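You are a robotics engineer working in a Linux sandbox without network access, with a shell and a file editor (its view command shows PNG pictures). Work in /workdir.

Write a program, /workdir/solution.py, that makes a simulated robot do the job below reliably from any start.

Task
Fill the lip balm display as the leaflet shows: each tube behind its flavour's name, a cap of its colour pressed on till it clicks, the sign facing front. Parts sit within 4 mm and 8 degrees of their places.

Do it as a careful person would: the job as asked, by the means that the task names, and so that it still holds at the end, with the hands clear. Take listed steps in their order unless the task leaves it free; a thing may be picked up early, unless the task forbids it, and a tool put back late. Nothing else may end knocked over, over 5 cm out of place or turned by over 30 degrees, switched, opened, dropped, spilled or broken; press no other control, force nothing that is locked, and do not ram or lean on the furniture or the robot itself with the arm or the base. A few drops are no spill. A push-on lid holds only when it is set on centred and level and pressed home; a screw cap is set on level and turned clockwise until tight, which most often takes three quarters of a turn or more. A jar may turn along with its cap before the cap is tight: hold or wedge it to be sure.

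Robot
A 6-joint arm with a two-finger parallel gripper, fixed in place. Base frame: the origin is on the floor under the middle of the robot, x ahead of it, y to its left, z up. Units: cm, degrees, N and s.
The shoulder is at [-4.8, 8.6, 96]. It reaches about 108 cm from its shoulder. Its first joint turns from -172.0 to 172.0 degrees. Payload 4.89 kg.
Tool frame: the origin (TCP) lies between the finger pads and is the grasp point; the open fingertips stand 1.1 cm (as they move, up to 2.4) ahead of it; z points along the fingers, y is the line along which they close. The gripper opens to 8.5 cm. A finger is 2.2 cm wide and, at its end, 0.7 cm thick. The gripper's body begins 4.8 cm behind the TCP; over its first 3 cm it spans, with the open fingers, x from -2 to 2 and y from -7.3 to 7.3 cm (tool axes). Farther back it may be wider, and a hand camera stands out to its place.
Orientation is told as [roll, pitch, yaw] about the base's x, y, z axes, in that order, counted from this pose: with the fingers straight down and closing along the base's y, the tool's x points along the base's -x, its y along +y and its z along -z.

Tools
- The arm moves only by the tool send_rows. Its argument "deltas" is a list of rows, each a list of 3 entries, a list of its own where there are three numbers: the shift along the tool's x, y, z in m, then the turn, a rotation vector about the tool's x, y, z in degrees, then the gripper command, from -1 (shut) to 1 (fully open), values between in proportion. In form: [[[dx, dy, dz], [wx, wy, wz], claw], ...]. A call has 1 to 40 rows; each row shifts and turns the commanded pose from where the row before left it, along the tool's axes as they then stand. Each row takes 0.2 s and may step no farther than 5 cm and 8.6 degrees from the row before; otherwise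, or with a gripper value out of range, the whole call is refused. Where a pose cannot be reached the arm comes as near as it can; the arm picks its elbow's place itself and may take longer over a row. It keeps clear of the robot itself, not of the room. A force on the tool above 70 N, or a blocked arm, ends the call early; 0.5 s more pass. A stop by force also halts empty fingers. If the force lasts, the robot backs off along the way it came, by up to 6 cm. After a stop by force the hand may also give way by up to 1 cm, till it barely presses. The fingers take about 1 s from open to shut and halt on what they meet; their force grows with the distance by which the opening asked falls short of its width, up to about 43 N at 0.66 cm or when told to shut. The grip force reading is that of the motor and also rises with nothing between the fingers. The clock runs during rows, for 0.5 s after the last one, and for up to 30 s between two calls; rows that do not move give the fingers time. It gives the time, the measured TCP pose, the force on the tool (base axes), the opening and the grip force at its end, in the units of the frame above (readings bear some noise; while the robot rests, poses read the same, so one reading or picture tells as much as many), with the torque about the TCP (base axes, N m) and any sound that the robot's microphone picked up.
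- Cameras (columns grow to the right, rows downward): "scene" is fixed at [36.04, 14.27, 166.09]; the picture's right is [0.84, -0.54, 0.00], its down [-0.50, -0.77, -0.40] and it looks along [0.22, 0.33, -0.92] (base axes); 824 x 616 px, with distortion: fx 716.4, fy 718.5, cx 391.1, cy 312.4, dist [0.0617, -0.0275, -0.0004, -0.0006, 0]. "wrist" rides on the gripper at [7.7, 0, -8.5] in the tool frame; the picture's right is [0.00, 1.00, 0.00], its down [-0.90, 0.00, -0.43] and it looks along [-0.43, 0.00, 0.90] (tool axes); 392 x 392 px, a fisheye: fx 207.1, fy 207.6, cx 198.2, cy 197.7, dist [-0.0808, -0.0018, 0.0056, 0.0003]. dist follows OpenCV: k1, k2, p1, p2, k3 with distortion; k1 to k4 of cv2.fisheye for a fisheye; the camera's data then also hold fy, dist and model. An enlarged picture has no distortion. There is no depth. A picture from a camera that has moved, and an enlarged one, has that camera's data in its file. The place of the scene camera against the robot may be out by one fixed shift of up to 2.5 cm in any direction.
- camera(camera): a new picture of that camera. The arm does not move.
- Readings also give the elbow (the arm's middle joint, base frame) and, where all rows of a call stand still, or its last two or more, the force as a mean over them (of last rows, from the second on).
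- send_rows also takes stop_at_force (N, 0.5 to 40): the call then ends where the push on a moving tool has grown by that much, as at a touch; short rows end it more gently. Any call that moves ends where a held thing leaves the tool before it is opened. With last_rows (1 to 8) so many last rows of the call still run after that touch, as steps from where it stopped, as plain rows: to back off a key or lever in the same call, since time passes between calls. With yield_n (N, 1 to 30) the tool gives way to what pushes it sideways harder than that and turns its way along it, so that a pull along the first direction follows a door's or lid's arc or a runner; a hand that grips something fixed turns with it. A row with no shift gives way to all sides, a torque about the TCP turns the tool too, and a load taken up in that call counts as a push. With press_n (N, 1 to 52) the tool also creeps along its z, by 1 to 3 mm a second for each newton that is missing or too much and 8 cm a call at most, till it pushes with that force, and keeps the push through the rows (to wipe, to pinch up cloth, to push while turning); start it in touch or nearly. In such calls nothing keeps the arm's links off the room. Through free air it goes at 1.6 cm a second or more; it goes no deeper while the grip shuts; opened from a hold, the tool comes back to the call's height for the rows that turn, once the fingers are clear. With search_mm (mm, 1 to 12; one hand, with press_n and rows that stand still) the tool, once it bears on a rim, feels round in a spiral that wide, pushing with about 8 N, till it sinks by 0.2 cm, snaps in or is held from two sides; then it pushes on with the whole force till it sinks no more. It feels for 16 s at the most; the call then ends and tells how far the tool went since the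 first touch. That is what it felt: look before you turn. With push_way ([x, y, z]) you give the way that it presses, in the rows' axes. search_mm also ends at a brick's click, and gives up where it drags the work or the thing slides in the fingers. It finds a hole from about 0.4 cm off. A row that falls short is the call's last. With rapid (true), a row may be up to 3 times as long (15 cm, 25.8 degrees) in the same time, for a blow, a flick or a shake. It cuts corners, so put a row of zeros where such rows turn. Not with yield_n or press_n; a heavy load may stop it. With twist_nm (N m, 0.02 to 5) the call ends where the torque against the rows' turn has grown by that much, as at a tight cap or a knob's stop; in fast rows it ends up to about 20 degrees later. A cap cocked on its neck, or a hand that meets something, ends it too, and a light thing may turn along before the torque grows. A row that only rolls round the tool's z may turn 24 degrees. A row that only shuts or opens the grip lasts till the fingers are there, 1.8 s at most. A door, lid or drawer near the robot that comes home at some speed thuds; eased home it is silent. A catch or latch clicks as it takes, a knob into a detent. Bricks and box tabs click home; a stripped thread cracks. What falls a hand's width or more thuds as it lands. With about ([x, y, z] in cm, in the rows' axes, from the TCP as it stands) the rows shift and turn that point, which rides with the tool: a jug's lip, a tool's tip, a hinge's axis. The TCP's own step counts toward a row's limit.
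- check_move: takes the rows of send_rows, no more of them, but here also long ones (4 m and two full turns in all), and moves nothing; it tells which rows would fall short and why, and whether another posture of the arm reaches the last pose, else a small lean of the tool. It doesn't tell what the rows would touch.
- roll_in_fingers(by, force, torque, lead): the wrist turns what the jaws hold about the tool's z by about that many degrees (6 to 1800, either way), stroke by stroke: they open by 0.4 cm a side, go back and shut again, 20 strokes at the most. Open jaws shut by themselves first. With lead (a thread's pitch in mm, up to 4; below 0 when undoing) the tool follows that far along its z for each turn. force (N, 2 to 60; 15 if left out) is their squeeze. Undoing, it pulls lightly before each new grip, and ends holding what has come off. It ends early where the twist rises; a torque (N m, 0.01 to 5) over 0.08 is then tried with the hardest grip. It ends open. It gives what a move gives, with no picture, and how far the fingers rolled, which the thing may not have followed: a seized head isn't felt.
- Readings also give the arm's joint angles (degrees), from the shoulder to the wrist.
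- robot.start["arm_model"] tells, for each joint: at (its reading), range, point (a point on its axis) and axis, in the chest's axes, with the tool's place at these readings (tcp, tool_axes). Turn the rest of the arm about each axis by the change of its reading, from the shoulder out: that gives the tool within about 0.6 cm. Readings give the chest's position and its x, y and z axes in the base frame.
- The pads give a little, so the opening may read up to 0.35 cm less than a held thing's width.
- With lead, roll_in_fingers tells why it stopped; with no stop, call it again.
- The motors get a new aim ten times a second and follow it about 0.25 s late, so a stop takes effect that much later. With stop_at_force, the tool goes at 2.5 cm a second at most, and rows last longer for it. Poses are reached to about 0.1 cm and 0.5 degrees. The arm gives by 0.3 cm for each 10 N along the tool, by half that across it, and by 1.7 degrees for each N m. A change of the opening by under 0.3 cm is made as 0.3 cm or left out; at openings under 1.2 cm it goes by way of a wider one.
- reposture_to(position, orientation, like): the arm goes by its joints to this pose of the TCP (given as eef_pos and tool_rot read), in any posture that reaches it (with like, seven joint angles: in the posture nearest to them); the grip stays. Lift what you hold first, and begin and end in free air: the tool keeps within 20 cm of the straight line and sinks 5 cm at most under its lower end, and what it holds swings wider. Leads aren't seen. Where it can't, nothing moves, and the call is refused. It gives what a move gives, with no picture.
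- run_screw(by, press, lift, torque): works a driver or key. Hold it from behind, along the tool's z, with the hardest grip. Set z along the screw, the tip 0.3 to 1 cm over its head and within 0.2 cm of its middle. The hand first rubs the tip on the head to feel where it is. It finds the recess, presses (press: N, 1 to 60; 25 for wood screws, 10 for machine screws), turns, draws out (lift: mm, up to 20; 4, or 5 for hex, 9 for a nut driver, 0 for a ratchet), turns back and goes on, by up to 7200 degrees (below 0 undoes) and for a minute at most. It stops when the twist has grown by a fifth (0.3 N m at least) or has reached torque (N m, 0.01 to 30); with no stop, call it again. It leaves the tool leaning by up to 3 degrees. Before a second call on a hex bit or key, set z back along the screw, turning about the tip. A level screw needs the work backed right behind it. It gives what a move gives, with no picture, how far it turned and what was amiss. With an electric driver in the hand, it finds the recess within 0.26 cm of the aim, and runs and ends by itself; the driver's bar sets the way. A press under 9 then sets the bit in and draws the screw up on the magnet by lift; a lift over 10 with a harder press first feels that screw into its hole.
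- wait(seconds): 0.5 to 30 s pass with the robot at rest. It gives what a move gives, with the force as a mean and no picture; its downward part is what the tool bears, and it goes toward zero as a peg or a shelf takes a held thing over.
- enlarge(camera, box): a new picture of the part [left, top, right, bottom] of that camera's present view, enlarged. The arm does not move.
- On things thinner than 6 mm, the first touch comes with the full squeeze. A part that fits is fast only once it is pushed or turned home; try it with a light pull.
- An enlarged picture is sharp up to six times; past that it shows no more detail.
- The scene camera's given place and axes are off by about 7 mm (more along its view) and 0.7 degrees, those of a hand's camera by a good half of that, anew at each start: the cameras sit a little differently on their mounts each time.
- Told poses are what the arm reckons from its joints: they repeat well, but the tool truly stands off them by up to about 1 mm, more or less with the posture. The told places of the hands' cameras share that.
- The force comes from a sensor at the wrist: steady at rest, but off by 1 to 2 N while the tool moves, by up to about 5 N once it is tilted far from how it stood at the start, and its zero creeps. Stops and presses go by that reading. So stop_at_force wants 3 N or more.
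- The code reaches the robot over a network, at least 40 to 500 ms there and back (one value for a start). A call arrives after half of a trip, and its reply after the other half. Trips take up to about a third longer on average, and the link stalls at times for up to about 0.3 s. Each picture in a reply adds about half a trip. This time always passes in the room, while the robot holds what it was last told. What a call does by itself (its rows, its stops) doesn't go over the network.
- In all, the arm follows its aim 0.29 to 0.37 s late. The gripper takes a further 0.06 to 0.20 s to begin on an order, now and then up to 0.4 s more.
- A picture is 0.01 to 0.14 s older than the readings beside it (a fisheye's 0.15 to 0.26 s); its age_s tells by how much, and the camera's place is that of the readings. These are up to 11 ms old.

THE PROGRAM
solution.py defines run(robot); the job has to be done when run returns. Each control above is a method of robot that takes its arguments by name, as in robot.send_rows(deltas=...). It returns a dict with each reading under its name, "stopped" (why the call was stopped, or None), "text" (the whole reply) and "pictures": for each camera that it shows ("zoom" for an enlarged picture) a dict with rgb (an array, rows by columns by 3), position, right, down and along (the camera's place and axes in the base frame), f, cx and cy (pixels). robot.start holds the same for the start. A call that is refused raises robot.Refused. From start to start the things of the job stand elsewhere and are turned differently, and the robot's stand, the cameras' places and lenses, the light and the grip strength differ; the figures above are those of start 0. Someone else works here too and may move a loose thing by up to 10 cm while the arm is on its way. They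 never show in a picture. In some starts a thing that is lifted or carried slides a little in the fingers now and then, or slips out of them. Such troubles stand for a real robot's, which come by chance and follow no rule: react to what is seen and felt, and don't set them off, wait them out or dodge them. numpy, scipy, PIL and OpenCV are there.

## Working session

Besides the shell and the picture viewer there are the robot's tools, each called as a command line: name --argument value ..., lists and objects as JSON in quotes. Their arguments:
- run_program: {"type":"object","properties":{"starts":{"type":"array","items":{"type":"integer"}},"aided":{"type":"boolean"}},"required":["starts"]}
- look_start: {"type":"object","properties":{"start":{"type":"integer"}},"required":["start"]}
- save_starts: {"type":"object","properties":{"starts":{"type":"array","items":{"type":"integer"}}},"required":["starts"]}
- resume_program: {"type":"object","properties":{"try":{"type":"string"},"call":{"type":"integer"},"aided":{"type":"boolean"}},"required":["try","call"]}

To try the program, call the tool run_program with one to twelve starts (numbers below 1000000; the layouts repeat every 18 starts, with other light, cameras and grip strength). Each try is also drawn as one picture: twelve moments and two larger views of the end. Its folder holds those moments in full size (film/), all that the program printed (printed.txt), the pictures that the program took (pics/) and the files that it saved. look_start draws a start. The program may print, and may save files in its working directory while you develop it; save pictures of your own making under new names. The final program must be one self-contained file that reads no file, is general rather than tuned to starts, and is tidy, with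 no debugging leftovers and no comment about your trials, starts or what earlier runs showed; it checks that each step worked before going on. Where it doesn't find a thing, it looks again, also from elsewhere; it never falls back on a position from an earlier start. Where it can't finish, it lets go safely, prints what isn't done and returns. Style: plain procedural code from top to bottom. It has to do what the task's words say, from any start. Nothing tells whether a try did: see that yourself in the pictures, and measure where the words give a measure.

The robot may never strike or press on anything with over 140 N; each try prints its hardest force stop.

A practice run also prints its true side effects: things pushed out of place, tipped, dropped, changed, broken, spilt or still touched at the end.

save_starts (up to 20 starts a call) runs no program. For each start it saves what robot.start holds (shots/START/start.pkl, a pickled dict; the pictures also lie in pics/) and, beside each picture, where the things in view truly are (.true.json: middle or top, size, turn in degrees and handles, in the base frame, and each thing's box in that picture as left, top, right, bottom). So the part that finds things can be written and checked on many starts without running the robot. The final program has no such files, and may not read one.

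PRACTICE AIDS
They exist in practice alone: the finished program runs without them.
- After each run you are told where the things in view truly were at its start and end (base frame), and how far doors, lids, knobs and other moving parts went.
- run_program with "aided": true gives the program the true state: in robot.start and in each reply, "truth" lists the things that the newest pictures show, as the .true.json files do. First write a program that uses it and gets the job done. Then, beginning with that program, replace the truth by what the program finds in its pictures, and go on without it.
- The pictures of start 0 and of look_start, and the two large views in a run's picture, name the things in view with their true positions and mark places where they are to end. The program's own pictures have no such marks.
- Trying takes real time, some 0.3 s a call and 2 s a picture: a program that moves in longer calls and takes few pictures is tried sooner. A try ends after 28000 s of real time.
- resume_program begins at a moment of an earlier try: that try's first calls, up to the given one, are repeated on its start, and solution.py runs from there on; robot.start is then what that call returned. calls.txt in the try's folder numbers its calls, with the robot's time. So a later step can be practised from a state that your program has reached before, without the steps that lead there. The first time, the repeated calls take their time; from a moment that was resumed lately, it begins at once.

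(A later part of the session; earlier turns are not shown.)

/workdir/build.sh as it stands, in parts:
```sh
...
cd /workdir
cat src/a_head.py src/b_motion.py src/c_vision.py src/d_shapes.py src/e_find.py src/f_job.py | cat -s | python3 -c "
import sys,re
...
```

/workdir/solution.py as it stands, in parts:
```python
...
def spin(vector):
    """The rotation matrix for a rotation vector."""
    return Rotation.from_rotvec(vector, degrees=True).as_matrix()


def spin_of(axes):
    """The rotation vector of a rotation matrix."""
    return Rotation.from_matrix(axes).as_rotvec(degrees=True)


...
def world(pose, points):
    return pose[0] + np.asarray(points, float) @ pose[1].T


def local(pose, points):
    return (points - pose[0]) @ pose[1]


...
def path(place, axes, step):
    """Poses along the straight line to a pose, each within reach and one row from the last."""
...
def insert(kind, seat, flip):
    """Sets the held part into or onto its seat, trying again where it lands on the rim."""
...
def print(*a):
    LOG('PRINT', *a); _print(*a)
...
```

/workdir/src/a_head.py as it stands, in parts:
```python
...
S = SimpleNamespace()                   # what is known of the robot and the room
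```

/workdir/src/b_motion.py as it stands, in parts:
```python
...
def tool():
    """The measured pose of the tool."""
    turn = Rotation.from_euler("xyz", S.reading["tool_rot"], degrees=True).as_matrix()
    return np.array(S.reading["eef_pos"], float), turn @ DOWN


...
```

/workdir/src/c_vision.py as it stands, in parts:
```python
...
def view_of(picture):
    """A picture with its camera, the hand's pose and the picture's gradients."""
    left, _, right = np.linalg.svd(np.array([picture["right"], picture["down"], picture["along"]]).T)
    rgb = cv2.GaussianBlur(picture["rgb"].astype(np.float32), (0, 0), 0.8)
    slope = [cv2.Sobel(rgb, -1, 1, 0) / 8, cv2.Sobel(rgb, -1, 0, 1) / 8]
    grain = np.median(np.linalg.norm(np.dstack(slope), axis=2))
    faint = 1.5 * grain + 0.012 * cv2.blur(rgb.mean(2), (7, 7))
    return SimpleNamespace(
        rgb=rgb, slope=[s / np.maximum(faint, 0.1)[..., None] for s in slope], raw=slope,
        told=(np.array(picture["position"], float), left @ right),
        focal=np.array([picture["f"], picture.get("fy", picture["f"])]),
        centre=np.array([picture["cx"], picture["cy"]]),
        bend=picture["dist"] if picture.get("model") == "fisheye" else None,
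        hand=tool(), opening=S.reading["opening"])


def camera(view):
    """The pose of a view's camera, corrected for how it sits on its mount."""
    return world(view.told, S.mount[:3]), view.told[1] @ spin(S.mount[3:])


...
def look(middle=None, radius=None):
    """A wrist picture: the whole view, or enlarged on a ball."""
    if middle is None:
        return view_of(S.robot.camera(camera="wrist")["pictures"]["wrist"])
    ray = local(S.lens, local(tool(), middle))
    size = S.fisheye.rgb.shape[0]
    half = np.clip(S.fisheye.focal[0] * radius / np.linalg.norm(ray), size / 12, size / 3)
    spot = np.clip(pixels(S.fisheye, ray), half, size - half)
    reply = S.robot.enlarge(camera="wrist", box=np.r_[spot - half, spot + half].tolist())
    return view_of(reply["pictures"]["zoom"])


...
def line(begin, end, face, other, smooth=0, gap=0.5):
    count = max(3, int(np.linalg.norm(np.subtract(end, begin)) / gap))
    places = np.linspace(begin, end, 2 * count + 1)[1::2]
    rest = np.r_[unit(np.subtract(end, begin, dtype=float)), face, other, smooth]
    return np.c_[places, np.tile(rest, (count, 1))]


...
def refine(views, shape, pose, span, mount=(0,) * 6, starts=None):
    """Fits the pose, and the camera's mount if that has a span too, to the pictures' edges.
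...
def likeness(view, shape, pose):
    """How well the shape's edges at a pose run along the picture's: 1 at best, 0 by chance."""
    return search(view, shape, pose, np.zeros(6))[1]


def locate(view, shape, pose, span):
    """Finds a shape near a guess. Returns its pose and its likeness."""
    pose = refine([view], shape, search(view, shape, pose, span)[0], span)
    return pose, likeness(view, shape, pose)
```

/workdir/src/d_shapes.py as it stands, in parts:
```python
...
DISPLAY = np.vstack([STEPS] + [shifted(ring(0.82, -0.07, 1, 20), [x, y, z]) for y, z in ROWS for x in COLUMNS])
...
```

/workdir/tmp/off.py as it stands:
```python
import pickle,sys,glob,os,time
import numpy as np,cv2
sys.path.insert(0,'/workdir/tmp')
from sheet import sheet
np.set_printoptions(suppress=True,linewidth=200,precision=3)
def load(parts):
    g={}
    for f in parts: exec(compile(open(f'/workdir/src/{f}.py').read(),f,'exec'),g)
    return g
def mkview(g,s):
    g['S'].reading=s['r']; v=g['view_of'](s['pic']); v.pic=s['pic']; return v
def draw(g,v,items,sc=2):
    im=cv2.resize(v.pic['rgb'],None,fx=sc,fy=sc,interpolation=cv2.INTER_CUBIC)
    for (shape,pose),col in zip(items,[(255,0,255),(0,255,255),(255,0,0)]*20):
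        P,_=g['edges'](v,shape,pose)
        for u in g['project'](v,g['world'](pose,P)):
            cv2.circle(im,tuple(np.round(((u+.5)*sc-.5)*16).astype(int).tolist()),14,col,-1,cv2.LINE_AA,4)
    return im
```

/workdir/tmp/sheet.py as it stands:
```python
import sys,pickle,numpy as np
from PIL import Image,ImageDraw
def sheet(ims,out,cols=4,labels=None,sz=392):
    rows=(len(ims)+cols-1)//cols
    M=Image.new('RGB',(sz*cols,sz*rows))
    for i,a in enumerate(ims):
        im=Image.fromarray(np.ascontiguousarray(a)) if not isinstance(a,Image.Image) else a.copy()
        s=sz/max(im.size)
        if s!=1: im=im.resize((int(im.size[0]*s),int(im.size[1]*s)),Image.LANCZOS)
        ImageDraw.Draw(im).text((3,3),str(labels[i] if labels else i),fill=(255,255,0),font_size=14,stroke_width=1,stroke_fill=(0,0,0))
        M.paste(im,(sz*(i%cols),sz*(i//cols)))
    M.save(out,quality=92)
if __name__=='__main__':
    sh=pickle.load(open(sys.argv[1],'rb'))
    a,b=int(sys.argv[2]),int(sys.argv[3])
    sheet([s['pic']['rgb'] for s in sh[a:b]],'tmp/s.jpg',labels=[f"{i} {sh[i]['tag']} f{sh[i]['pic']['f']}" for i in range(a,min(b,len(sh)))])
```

```bash
cd /workdir; cat > tmp/u3.py <<'E'
import sys,pickle
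sys.path.insert(0,'/workdir/tmp')
from off import *
g=load(['a_head','b_motion','c_vision','d_shapes','e_find','f_job']); globals().update({k:v for k,v in g.items() if not k.startswith('__')})
sh=pickle.load(open('runs/009_start25/shots.pkl','rb'))
for i,s in enumerate(sh):
    v=mkview(g,s)
    print(i,local(v.hand,v.told[0]),spin_of(v.hand[1].T@v.told[1]),s['r']['eef_pos'],s['r']['time_s'])
E
python3 tmp/u3.py; grep -n "camera\|enlarge" src/collect0.py runs/009_start25/solution.py | head -20; sed -n 60,75p runs/010_start25/calls.txt | cut -c1-220
```

```text
0 [ 7.644  0.099 -8.38 ] [-20.086 -19.932  88.416] [50.06, 43.68, 112.05] 4.5
1 [ 7.644  0.099 -8.38 ] [-20.093 -19.931  88.42 ] [50.06, 43.68, 112.05] 4.5
2 [ 7.635  0.048 -8.393] [-20.005 -19.923  88.403] [66.66, 40.1, 96.76] 6.9
3 [ 7.623 -0.017 -8.362] [-20.035 -20.017  88.436] [65.94, 34.96, 96.14] 10.3
4 [ 7.763  0.053 -8.413] [-19.986 -19.94   88.348] [62.46, 43.16, 96.14] 15.7
5 [ 7.698  0.072 -8.368] [-20.053 -19.955  88.391] [59.39, 37.04, 95.24] 19.1
6 [ 7.648  0.114 -8.406] [-19.954 -19.915  88.364] [58.43, 38.08, 93.98] 21.3
7 [ 7.621  0.062 -8.382] [-20.063 -19.955  88.412] [62.47, 38.28, 109.94] 23.6
8 [ 7.621  0.062 -8.382] [-20.065 -19.957  88.411] [62.47, 38.28, 109.94] 23.6
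9 [ 7.621  0.062 -8.382] [-20.062 -19.96   88.414] [62.47, 38.28, 109.94] 23.6
10 [ 7.727  0.109 -8.393] [-19.938 -19.991  88.406] [70.06, 17.12, 94.99] 26.3
11 [ 7.57   0.007 -8.41 ] [-20.056 -19.919  88.377] [75.45, 14.58, 94.98] 29.9
12 [ 7.584  0.011 -8.4  ] [-20.046 -19.924  88.389] [69.15, 15.31, 87.99] 31.7
13 [ 7.639  0.073 -8.393] [-20.019 -19.979  88.359] [56.62, 21.03, 94.98] 36.0
14 [ 7.67   0.096 -8.39 ] [-19.981 -19.964  88.436] [48.95, 16.16, 81.65] 39.8
15 [ 7.626  0.058 -8.407] [-20.021 -19.943  88.387] [56.61, 62.0, 95.0] 45.3
16 [ 7.61   0.031 -8.387] [-20.042 -19.958  88.408] [54.37, 60.01, 86.21] 48.4
src/collect0.py:5:    if P is None: r=S.robot.camera(camera='wrist')
src/collect0.py:12:        r=S.robot.enlarge(camera='wrist',box=[float(b) for b in np.r_[m-hf,m+hf]])
runs/009_start25/solution.py:20:LENS = np.array([7.7, 0.0, -8.5])       # the wrist camera in the tool frame
runs/009_start25/solution.py:69:    """Tool axes: the camera looks along the heading, and the fingers lean that way by tilt."""
runs/009_start25/solution.py:166:    if P is None: r=S.robot.camera(camera='wrist')
runs/009_start25/solution.py:173:        r=S.robot.enlarge(camera='wrist',box=[float(b) for b in np.r_[m-hf,m+hf]])
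60 92.9 s send_rows
61 94.4 s send_rows
62 96.0 s send_rows
63 97.5 s send_rows
64 101.0 s send_rows
65 102.1 s send_rows
66 104.1 s send_rows
67 106.0 s send_rows
68 107.9 s send_rows
69 110.0 s send_rows
70 110.1 s enlarge
71 111.8 s send_rows
72 111.8 s enlarge
73 113.8 s send_rows
74 115.3 s send_rows
75 116.9 s send_rows
```

```bash
cd /workdir; sed -n 1,16p src/collect0.py; cat > tmp/u3.py <<'E'
import sys,pickle
sys.path.insert(0,'/workdir/tmp')
from off import *
g=load(['a_head','b_motion','c_vision','d_shapes','e_find','f_job']); globals().update({k:v for k,v in g.items() if not k.startswith('__')})
for f in ['runs/010_start25']+[f'runs/009_start{k}' for k in range(18,27)]:
    sh=pickle.load(open(f+'/shots.pkl','rb'))
    A=[];b=[]
    for i,s in enumerate(sh):
        S.reading=s['r']; h=tool()
        A.append(np.c_[h[1],np.eye(3)]); b.append(s['pic']['position']-h[0])
    A=np.vstack(A);b=np.concatenate(b); x=np.linalg.lstsq(A,b,rcond=1e-2)[0]
    x0=np.linalg.lstsq(A[:,:3],b,rcond=1e-2)[0]
    print(f,x,(A@x-b).reshape(-1,3).std(0),x0,(A[:,:3]@x0-b).reshape(-1,3).std(0))
E
python3 tmp/u3.py
```

```text
import pickle
SH=[]
def shot(P,rad,tag):
    pl,ax=tool()
    if P is None: r=S.robot.camera(camera='wrist')
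    else:
        pts=np.array(P,float)+np.array([[rad,0,0],[-rad,0,0],[0,rad,0],[0,-rad,0]])
        c=local((pl,ax),pts)-LENS
        v=np.c_[c[:,1],c@[-.9023,0,-.4311],c@[-.4311,0,.9023]]
        h=np.hypot(v[:,0],v[:,1]);th=np.arctan2(h,v[:,2]);u=np.array([198.2,197.7])+v[:,:2]*(th*(1-.0808*th**2)*207.3/h)[:,None]
        hf=np.clip(np.ptp(u,axis=0).max()/2,33,150);m=np.clip((u.min(0)+u.max(0))/2,hf,392-hf)
        r=S.robot.enlarge(camera='wrist',box=[float(b) for b in np.r_[m-hf,m+hf]])
    p=list(r['pictures'].values())[0]
    SH.append(dict(tag=tag,pic=p,r={k:v for k,v in S.reading.items() if k not in('pictures','truth')},truth=r.get('truth')))
    return r.get('truth') or []
def mv(p,ax):
runs/010_start25 [ 7.696 -0.004 -8.482  0.035  0.096 -0.084] [0.018 0.019 0.018] [ 7.637  0.067 -8.398] [0.038 0.026 0.02 ]
runs/009_start18 [ 7.689  0.002 -8.459  0.04  -0.082 -0.056] [0.016 0.013 0.014] [ 7.699 -0.074 -8.404] [0.038 0.027 0.014]
runs/009_start19 [ 7.691  0.002 -8.478  0.037  0.086 -0.071] [0.021 0.012 0.019] [ 7.647  0.059 -8.403] [0.039 0.027 0.028]
runs/009_start20 [ 7.687 -0.001 -8.505 -0.046  0.047 -0.091] [0.013 0.012 0.012] [ 7.722  0.048 -8.419] [0.032 0.02  0.012]
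runs/009_start21 [ 7.696 -0.004 -8.45   0.06   0.044 -0.034] [0.017 0.014 0.015] [ 7.647  0.011 -8.411] [0.028 0.031 0.019]
runs/009_start22 [ 7.682  0.018 -8.461 -0.008  0.054 -0.051] [0.021 0.019 0.015] [ 7.673  0.062 -8.41 ] [0.032 0.021 0.016]
runs/009_start23 [ 7.689 -0.017 -8.473 -0.064  0.041 -0.06 ] [0.013 0.018 0.019] [ 7.73   0.036 -8.418] [0.031 0.029 0.019]
runs/009_start24 [ 7.69   0.004 -8.43   0.07   0.054 -0.041] [0.013 0.014 0.017] [ 7.626  0.018 -8.383] [0.033 0.032 0.022]
runs/009_start25 [ 7.685 -0.005 -8.447  0.017  0.096 -0.054] [0.02  0.015 0.01 ] [ 7.644  0.061 -8.39 ] [0.043 0.027 0.017]
runs/009_start26 [ 7.689 -0.003 -8.48  -0.048  0.06  -0.071] [0.01  0.013 0.018] [ 7.717  0.059 -8.412] [0.032 0.024 0.019]
```

```bash
cd /workdir; python3 tmp/show.py runs/010_start25 58 60 14 24 71 74 48 49 41 21 76 29
```

```text
(no output)
```

View /workdir/tmp/s.jpg

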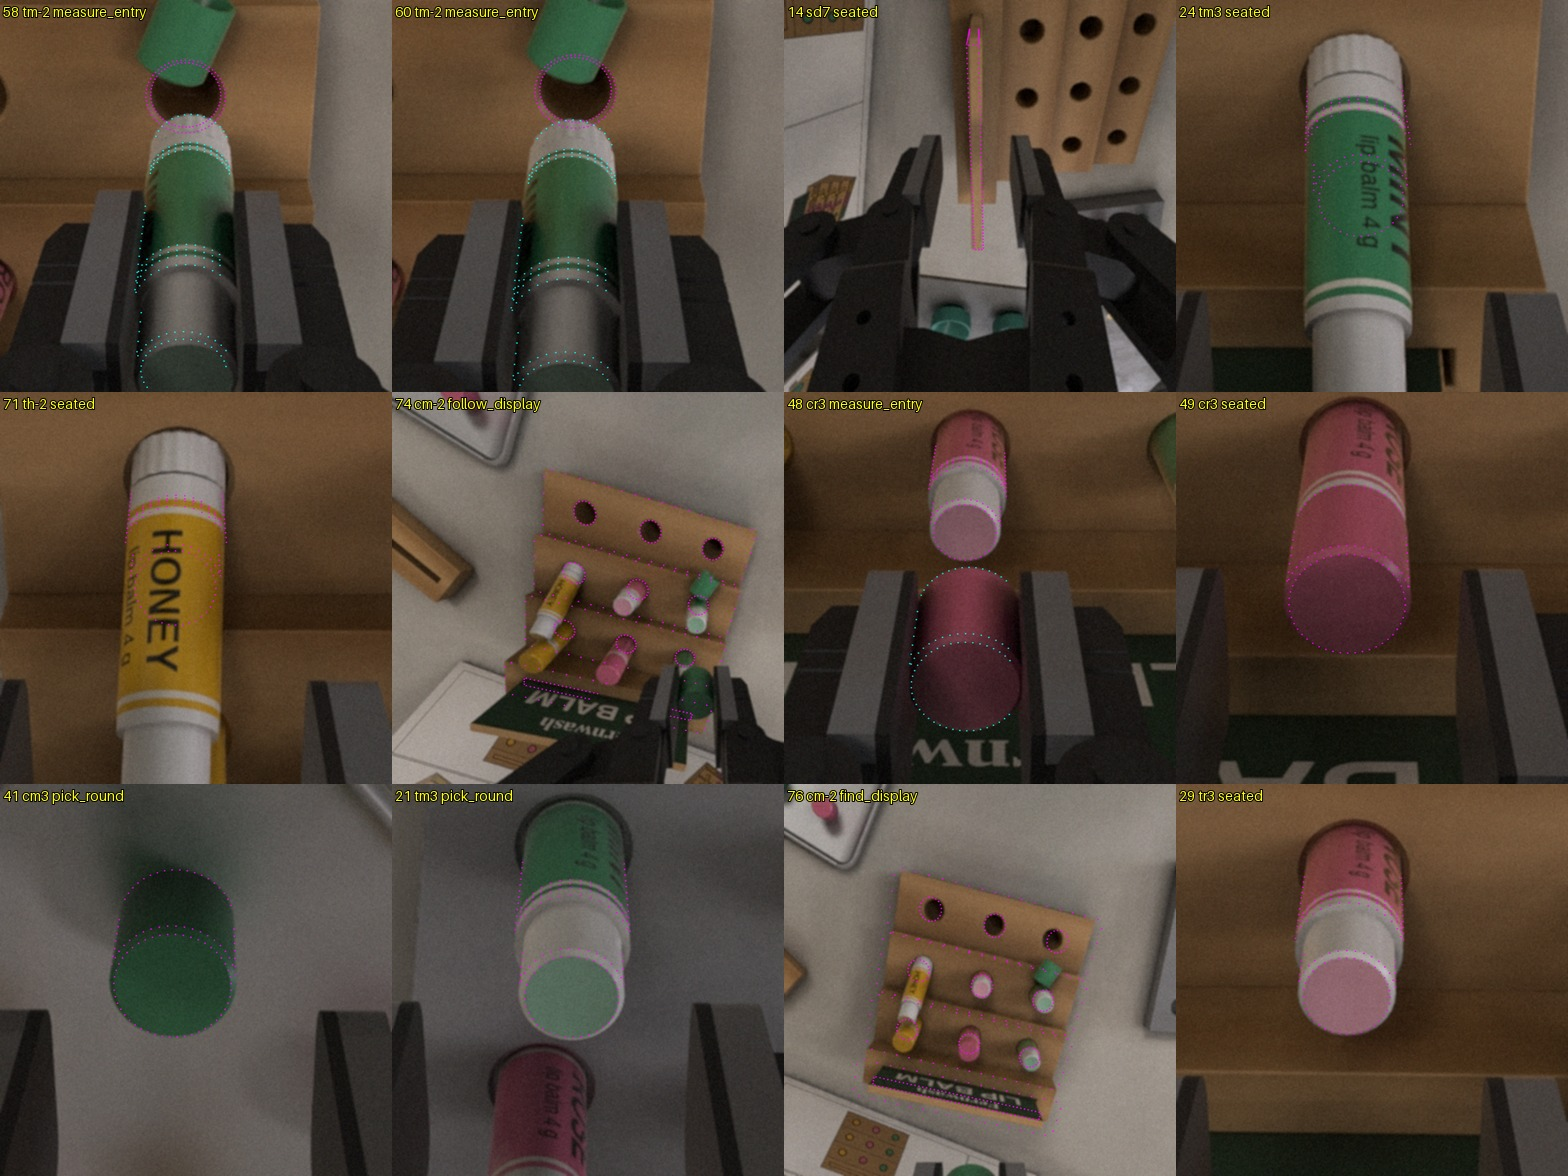

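```bash
cd /workdir; python3 - <<'E'
import re
def sub(f,a,b,n=1):
    s=open(f).read(); assert a in s,(f,a); open(f,'w').write(s.replace(a,b) if n==0 else s.replace(a,b,n))
sub('src/c_vision.py','''    """A picture with its camera, the hand's pose and the picture's gradients."""
    left, _, right = np.linalg.svd(np.array([picture["right"], picture["down"], picture["along"]]).T)
''','''    """A wrist picture with its lens, the hand's pose and the picture's gradients."""
''')
sub('src/c_vision.py','''        told=(np.array(picture["position"], float), left @ right),
''','')
sub('src/c_vision.py','''    return world(view.told, S.mount[:3]), view.told[1] @ spin(S.mount[3:])''','''    return world(view.hand, S.lens[0] + S.mount[:3]), view.hand[1] @ S.lens[1] @ spin(S.mount[3:])''')
sub('src/c_vision.py','''        return view_of(S.robot.camera(camera="wrist")["pictures"]["wrist"])
''','''        S.reading = S.robot.camera(camera="wrist")
        return view_of(S.reading["pictures"]["wrist"])
''')
sub('src/c_vision.py','''    reply = S.robot.enlarge(camera="wrist", box=np.r_[spot - half, spot + half].tolist())
    return view_of(reply["pictures"]["zoom"])''','''    S.reading = S.robot.enlarge(camera="wrist", box=np.r_[spot - half, spot + half].tolist())
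    return view_of(S.reading["pictures"]["zoom"])''')
E
grep -n "heard\|eef_pos" runs/009_start25/printed.txt | head -3
python3 - <<'E'
import pickle
s=pickle.load(open('/workdir/shots/0/start.pkl','rb')); print(s.keys())
E
grep -rl "enlarge" runs/*/solution.py | head -3; ls runs
```

```text
dict_keys(['stopped', 'text', 'time_s', 'eef_pos', 'tool_rot', 'contact_force', 'ft_torque', 'opening', 'gripper_force', 'joint angles', 'elbow', 'chest position', 'chest axes', 'pictures', 'arm_model'])
runs/003_start7/solution.py
runs/004_start7/solution.py
runs/005_start7/solution.py
002_start1
003_start7
004_start7
005_start7
006_start7
007_start0
007_start14
007_start3
007_start4
008_start7
009_start18
009_start19
009_start20
009_start21
009_start22
009_start23
009_start24
009_start25
009_start26
010_start25
```

```bash
cd /workdir; cp solution.py tmp/solution_v1.py; cat > solution.py <<'E'
def run(robot):
    r=robot.camera(camera='wrist'); print([k for k in r], r['text'][:600])
    r=robot.enlarge(camera='wrist',box=[100,100,200,200]); print([k for k in r], r['text'][:600])
E
```

```text
(no output)
```

run_program --starts '[25]'

```text
start 25: the program ran to its end; ended at 0 s after 2 calls; force stops 0; side effects: none; picture: runs/011_start25/film.png
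truly, at the start (base frame, cm): lip balm display middle [66.2, 39.9, 78.2], turned -77.0 degrees; mint lip balm middle [54.4, 60.0, 77.6], turned -69.0 degrees; mint lip balm middle [51.8, 54.1, 77.6], turned -19.0 degrees; mint lip balm middle [57.1, 65.9, 77.6], turned 31.0 degrees; rose lip balm middle [48.5, 62.7, 77.6], turned -69.0 degrees; rose lip balm middle [56.1, 55.7, 77.6], turned -19.0 degrees; rose lip balm middle [58.7, 61.6, 77.6], turned 31.0 degrees; honey lip balm middle [50.1, 58.4, 77.6], turned -69.0 degrees; honey lip balm middle [52.8, 64.3, 77.6], turned -19.0 degrees; honey lip balm middle [60.4, 57.3, 77.6], turned 31.0 degrees; display sign middle [70.0, 17.1, 78.0], turned -115.0 degrees; green cap middle [49.0, 16.2, 75.3], turned -97.0 degrees; green cap middle [54.1, 23.9, 75.3], turned -97.0 degrees; green cap middle [57.7, 19.3, 75.3], turned -97.0 degrees; pink cap middle [49.5, 20.3, 75.3], turned -97.0 degrees; pink cap middle [58.2, 23.4, 75.3], turned -97.0 degrees
truly, at the end (base frame, cm): lip balm display middle [66.2, 39.9, 78.2], turned -77.0 degrees; mint lip balm middle [54.4, 60.0, 77.6], turned -69.0 degrees; mint lip balm middle [51.8, 54.1, 77.6], turned -19.0 degrees; mint lip balm middle [57.1, 65.9, 77.6], turned 31.0 degrees; rose lip balm middle [48.5, 62.7, 77.6], turned -69.0 degrees; rose lip balm middle [56.1, 55.7, 77.6], turned -19.0 degrees; rose lip balm middle [58.7, 61.6, 77.6], turned 31.0 degrees; honey lip balm middle [50.1, 58.4, 77.6], turned -69.0 degrees; honey lip balm middle [52.8, 64.3, 77.6], turned -19.0 degrees; honey lip balm middle [60.4, 57.3, 77.6], turned 31.0 degrees; display sign middle [70.0, 17.1, 78.0], turned -115.0 degrees; green cap middle [49.0, 16.2, 75.3], turned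 -97.0 degrees; green cap middle [54.1, 23.9, 75.3], turned -97.0 degrees; green cap middle [57.7, 19.3, 75.3], turned -97.0 degrees; pink cap middle [49.5, 20.3, 75.3], turned -97.0 degrees; pink cap middle [58.2, 23.4, 75.3], turned -97.0 degrees
['stopped', 'text', 'taken', 'pictures'] taken
['stopped', 'text', '3.15 times; it has an f, cx and cy of its own', 'pictures'] 3.15 times; it has an f, cx and cy of its own
```

```bash
cd /workdir; python3 - <<'E'
def sub(f,a,b,n=1):
    s=open(f).read(); assert a in s,(f,a); open(f,'w').write(s.replace(a,b) if n==0 else s.replace(a,b,n))
sub('src/c_vision.py','''        S.reading = S.robot.camera(camera="wrist")
        return view_of(S.reading["pictures"]["wrist"])
''','''        return view_of(S.robot.camera(camera="wrist")["pictures"]["wrist"])
''')
sub('src/c_vision.py','''    S.reading = S.robot.enlarge(camera="wrist", box=np.r_[spot - half, spot + half].tolist())
    return view_of(S.reading["pictures"]["zoom"])''','''    reply = S.robot.enlarge(camera="wrist", box=np.r_[spot - half, spot + half].tolist())
    return view_of(reply["pictures"]["zoom"])''')
E
cat >> tmp/off.py <<'E'
def setlens(g,s):
    S=g['S']; S.reading=s['r']; h=g['tool'](); p=s['pic']
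    l,_,r=np.linalg.svd(np.array([p['right'],p['down'],p['along']]).T)
    S.lens=g['local'](h,np.array(p['position'],float)),h[1].T@l@r
ALL=['a_head','b_motion','c_vision','d_shapes','e_find','f_job']
E
cat > tmp/u4.py <<'E'
import sys,pickle
sys.path.insert(0,'/workdir/tmp')
from off import *
g=load(ALL); globals().update({k:v for k,v in g.items() if not k.startswith('__')})
def pads(opening):
    return np.vstack([line((1.1,s*(opening/2+o),-1.0),(1.1,s*(opening/2+o),2.0),(1,0,0),(1,0,0),0,0.1) for s in (-1,1) for o in (0.11,0.61)])
out={}
for f in ['runs/010_start25']+[f'runs/009_start{k}' for k in range(18,27)]:
    sh=pickle.load(open(f+'/shots.pkl','rb')); setlens(g,sh[0])
    if '010' in f: ids=range(3,8); D=sh[8]['display']; fing=(11,21,23,44,48)
    else:
        ids=range(2,7); fing=(12,14,16)
        t=[x for x in sh[2]['truth'] if 'display' in x['name'] and 'sign' not in x['name']][0] if 0 else None
        D=None
    if D is None:
        cal=pickle.load(open('tmp/cal.pkl','rb'))
        if f.endswith('18'): print(type(cal),list(cal)[:3], cal[list(cal)[0]])
        break
    S.mount=np.zeros(6); views=[mkview(g,sh[i]) for i in ids]
    starts=[locate(v,DISPLAY,D,[1.8,1.8,1.5,0,0,2.5])[0] for v in views]
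    pose=refine(views,DISPLAY,D,[2,2,2,0,0,3],[.7]*6,starts)
    print(f,S.mount,pose[0],[round(likeness(v,DISPLAY,pose),2) for v in views])
    for i in fing:
        v=mkview(g,sh[i]); op=v.opening; v.opening=20
        p,l=locate(v,pads(op),v.hand,[0,0.3,0,0,0,0]); print(i,op,local(v.hand,p[0]),round(l,2))
E
python3 tmp/u4.py
```

```text
runs/010_start25 [-0.55   0.255  0.247  0.095 -0.175 -0.333] [66.187 39.92  73.954] [np.float64(0.77), np.float64(0.77), np.float64(0.76), np.float64(0.78), np.float64(0.77)]
11 2.83 [0.    0.134 0.   ] 0.5
21 2.79 [-0.     0.118 -0.   ] 0.6
23 1.48 [-0.     0.067 -0.   ] 0.84
44 2.79 [-0.     0.121  0.   ] 0.51
48 1.6 [-0.     0.065 -0.   ] 0.84
<class 'dict'> [18, 19, 20] (array([ 0.071, -0.45 ,  0.205, -0.129, -0.26 ,  0.179]), (array([65.816, 40.472, 73.93 ]), array([[ 0.441,  0.897,  0.   ],
       [-0.897,  0.441,  0.   ],
       [ 0.   ,  0.   ,  1.   ]])))
```

```bash
cd /workdir; python3 tmp/show.py runs/010_start25 raw 11 12 13 14 10 7
```

```text
(no output)
```

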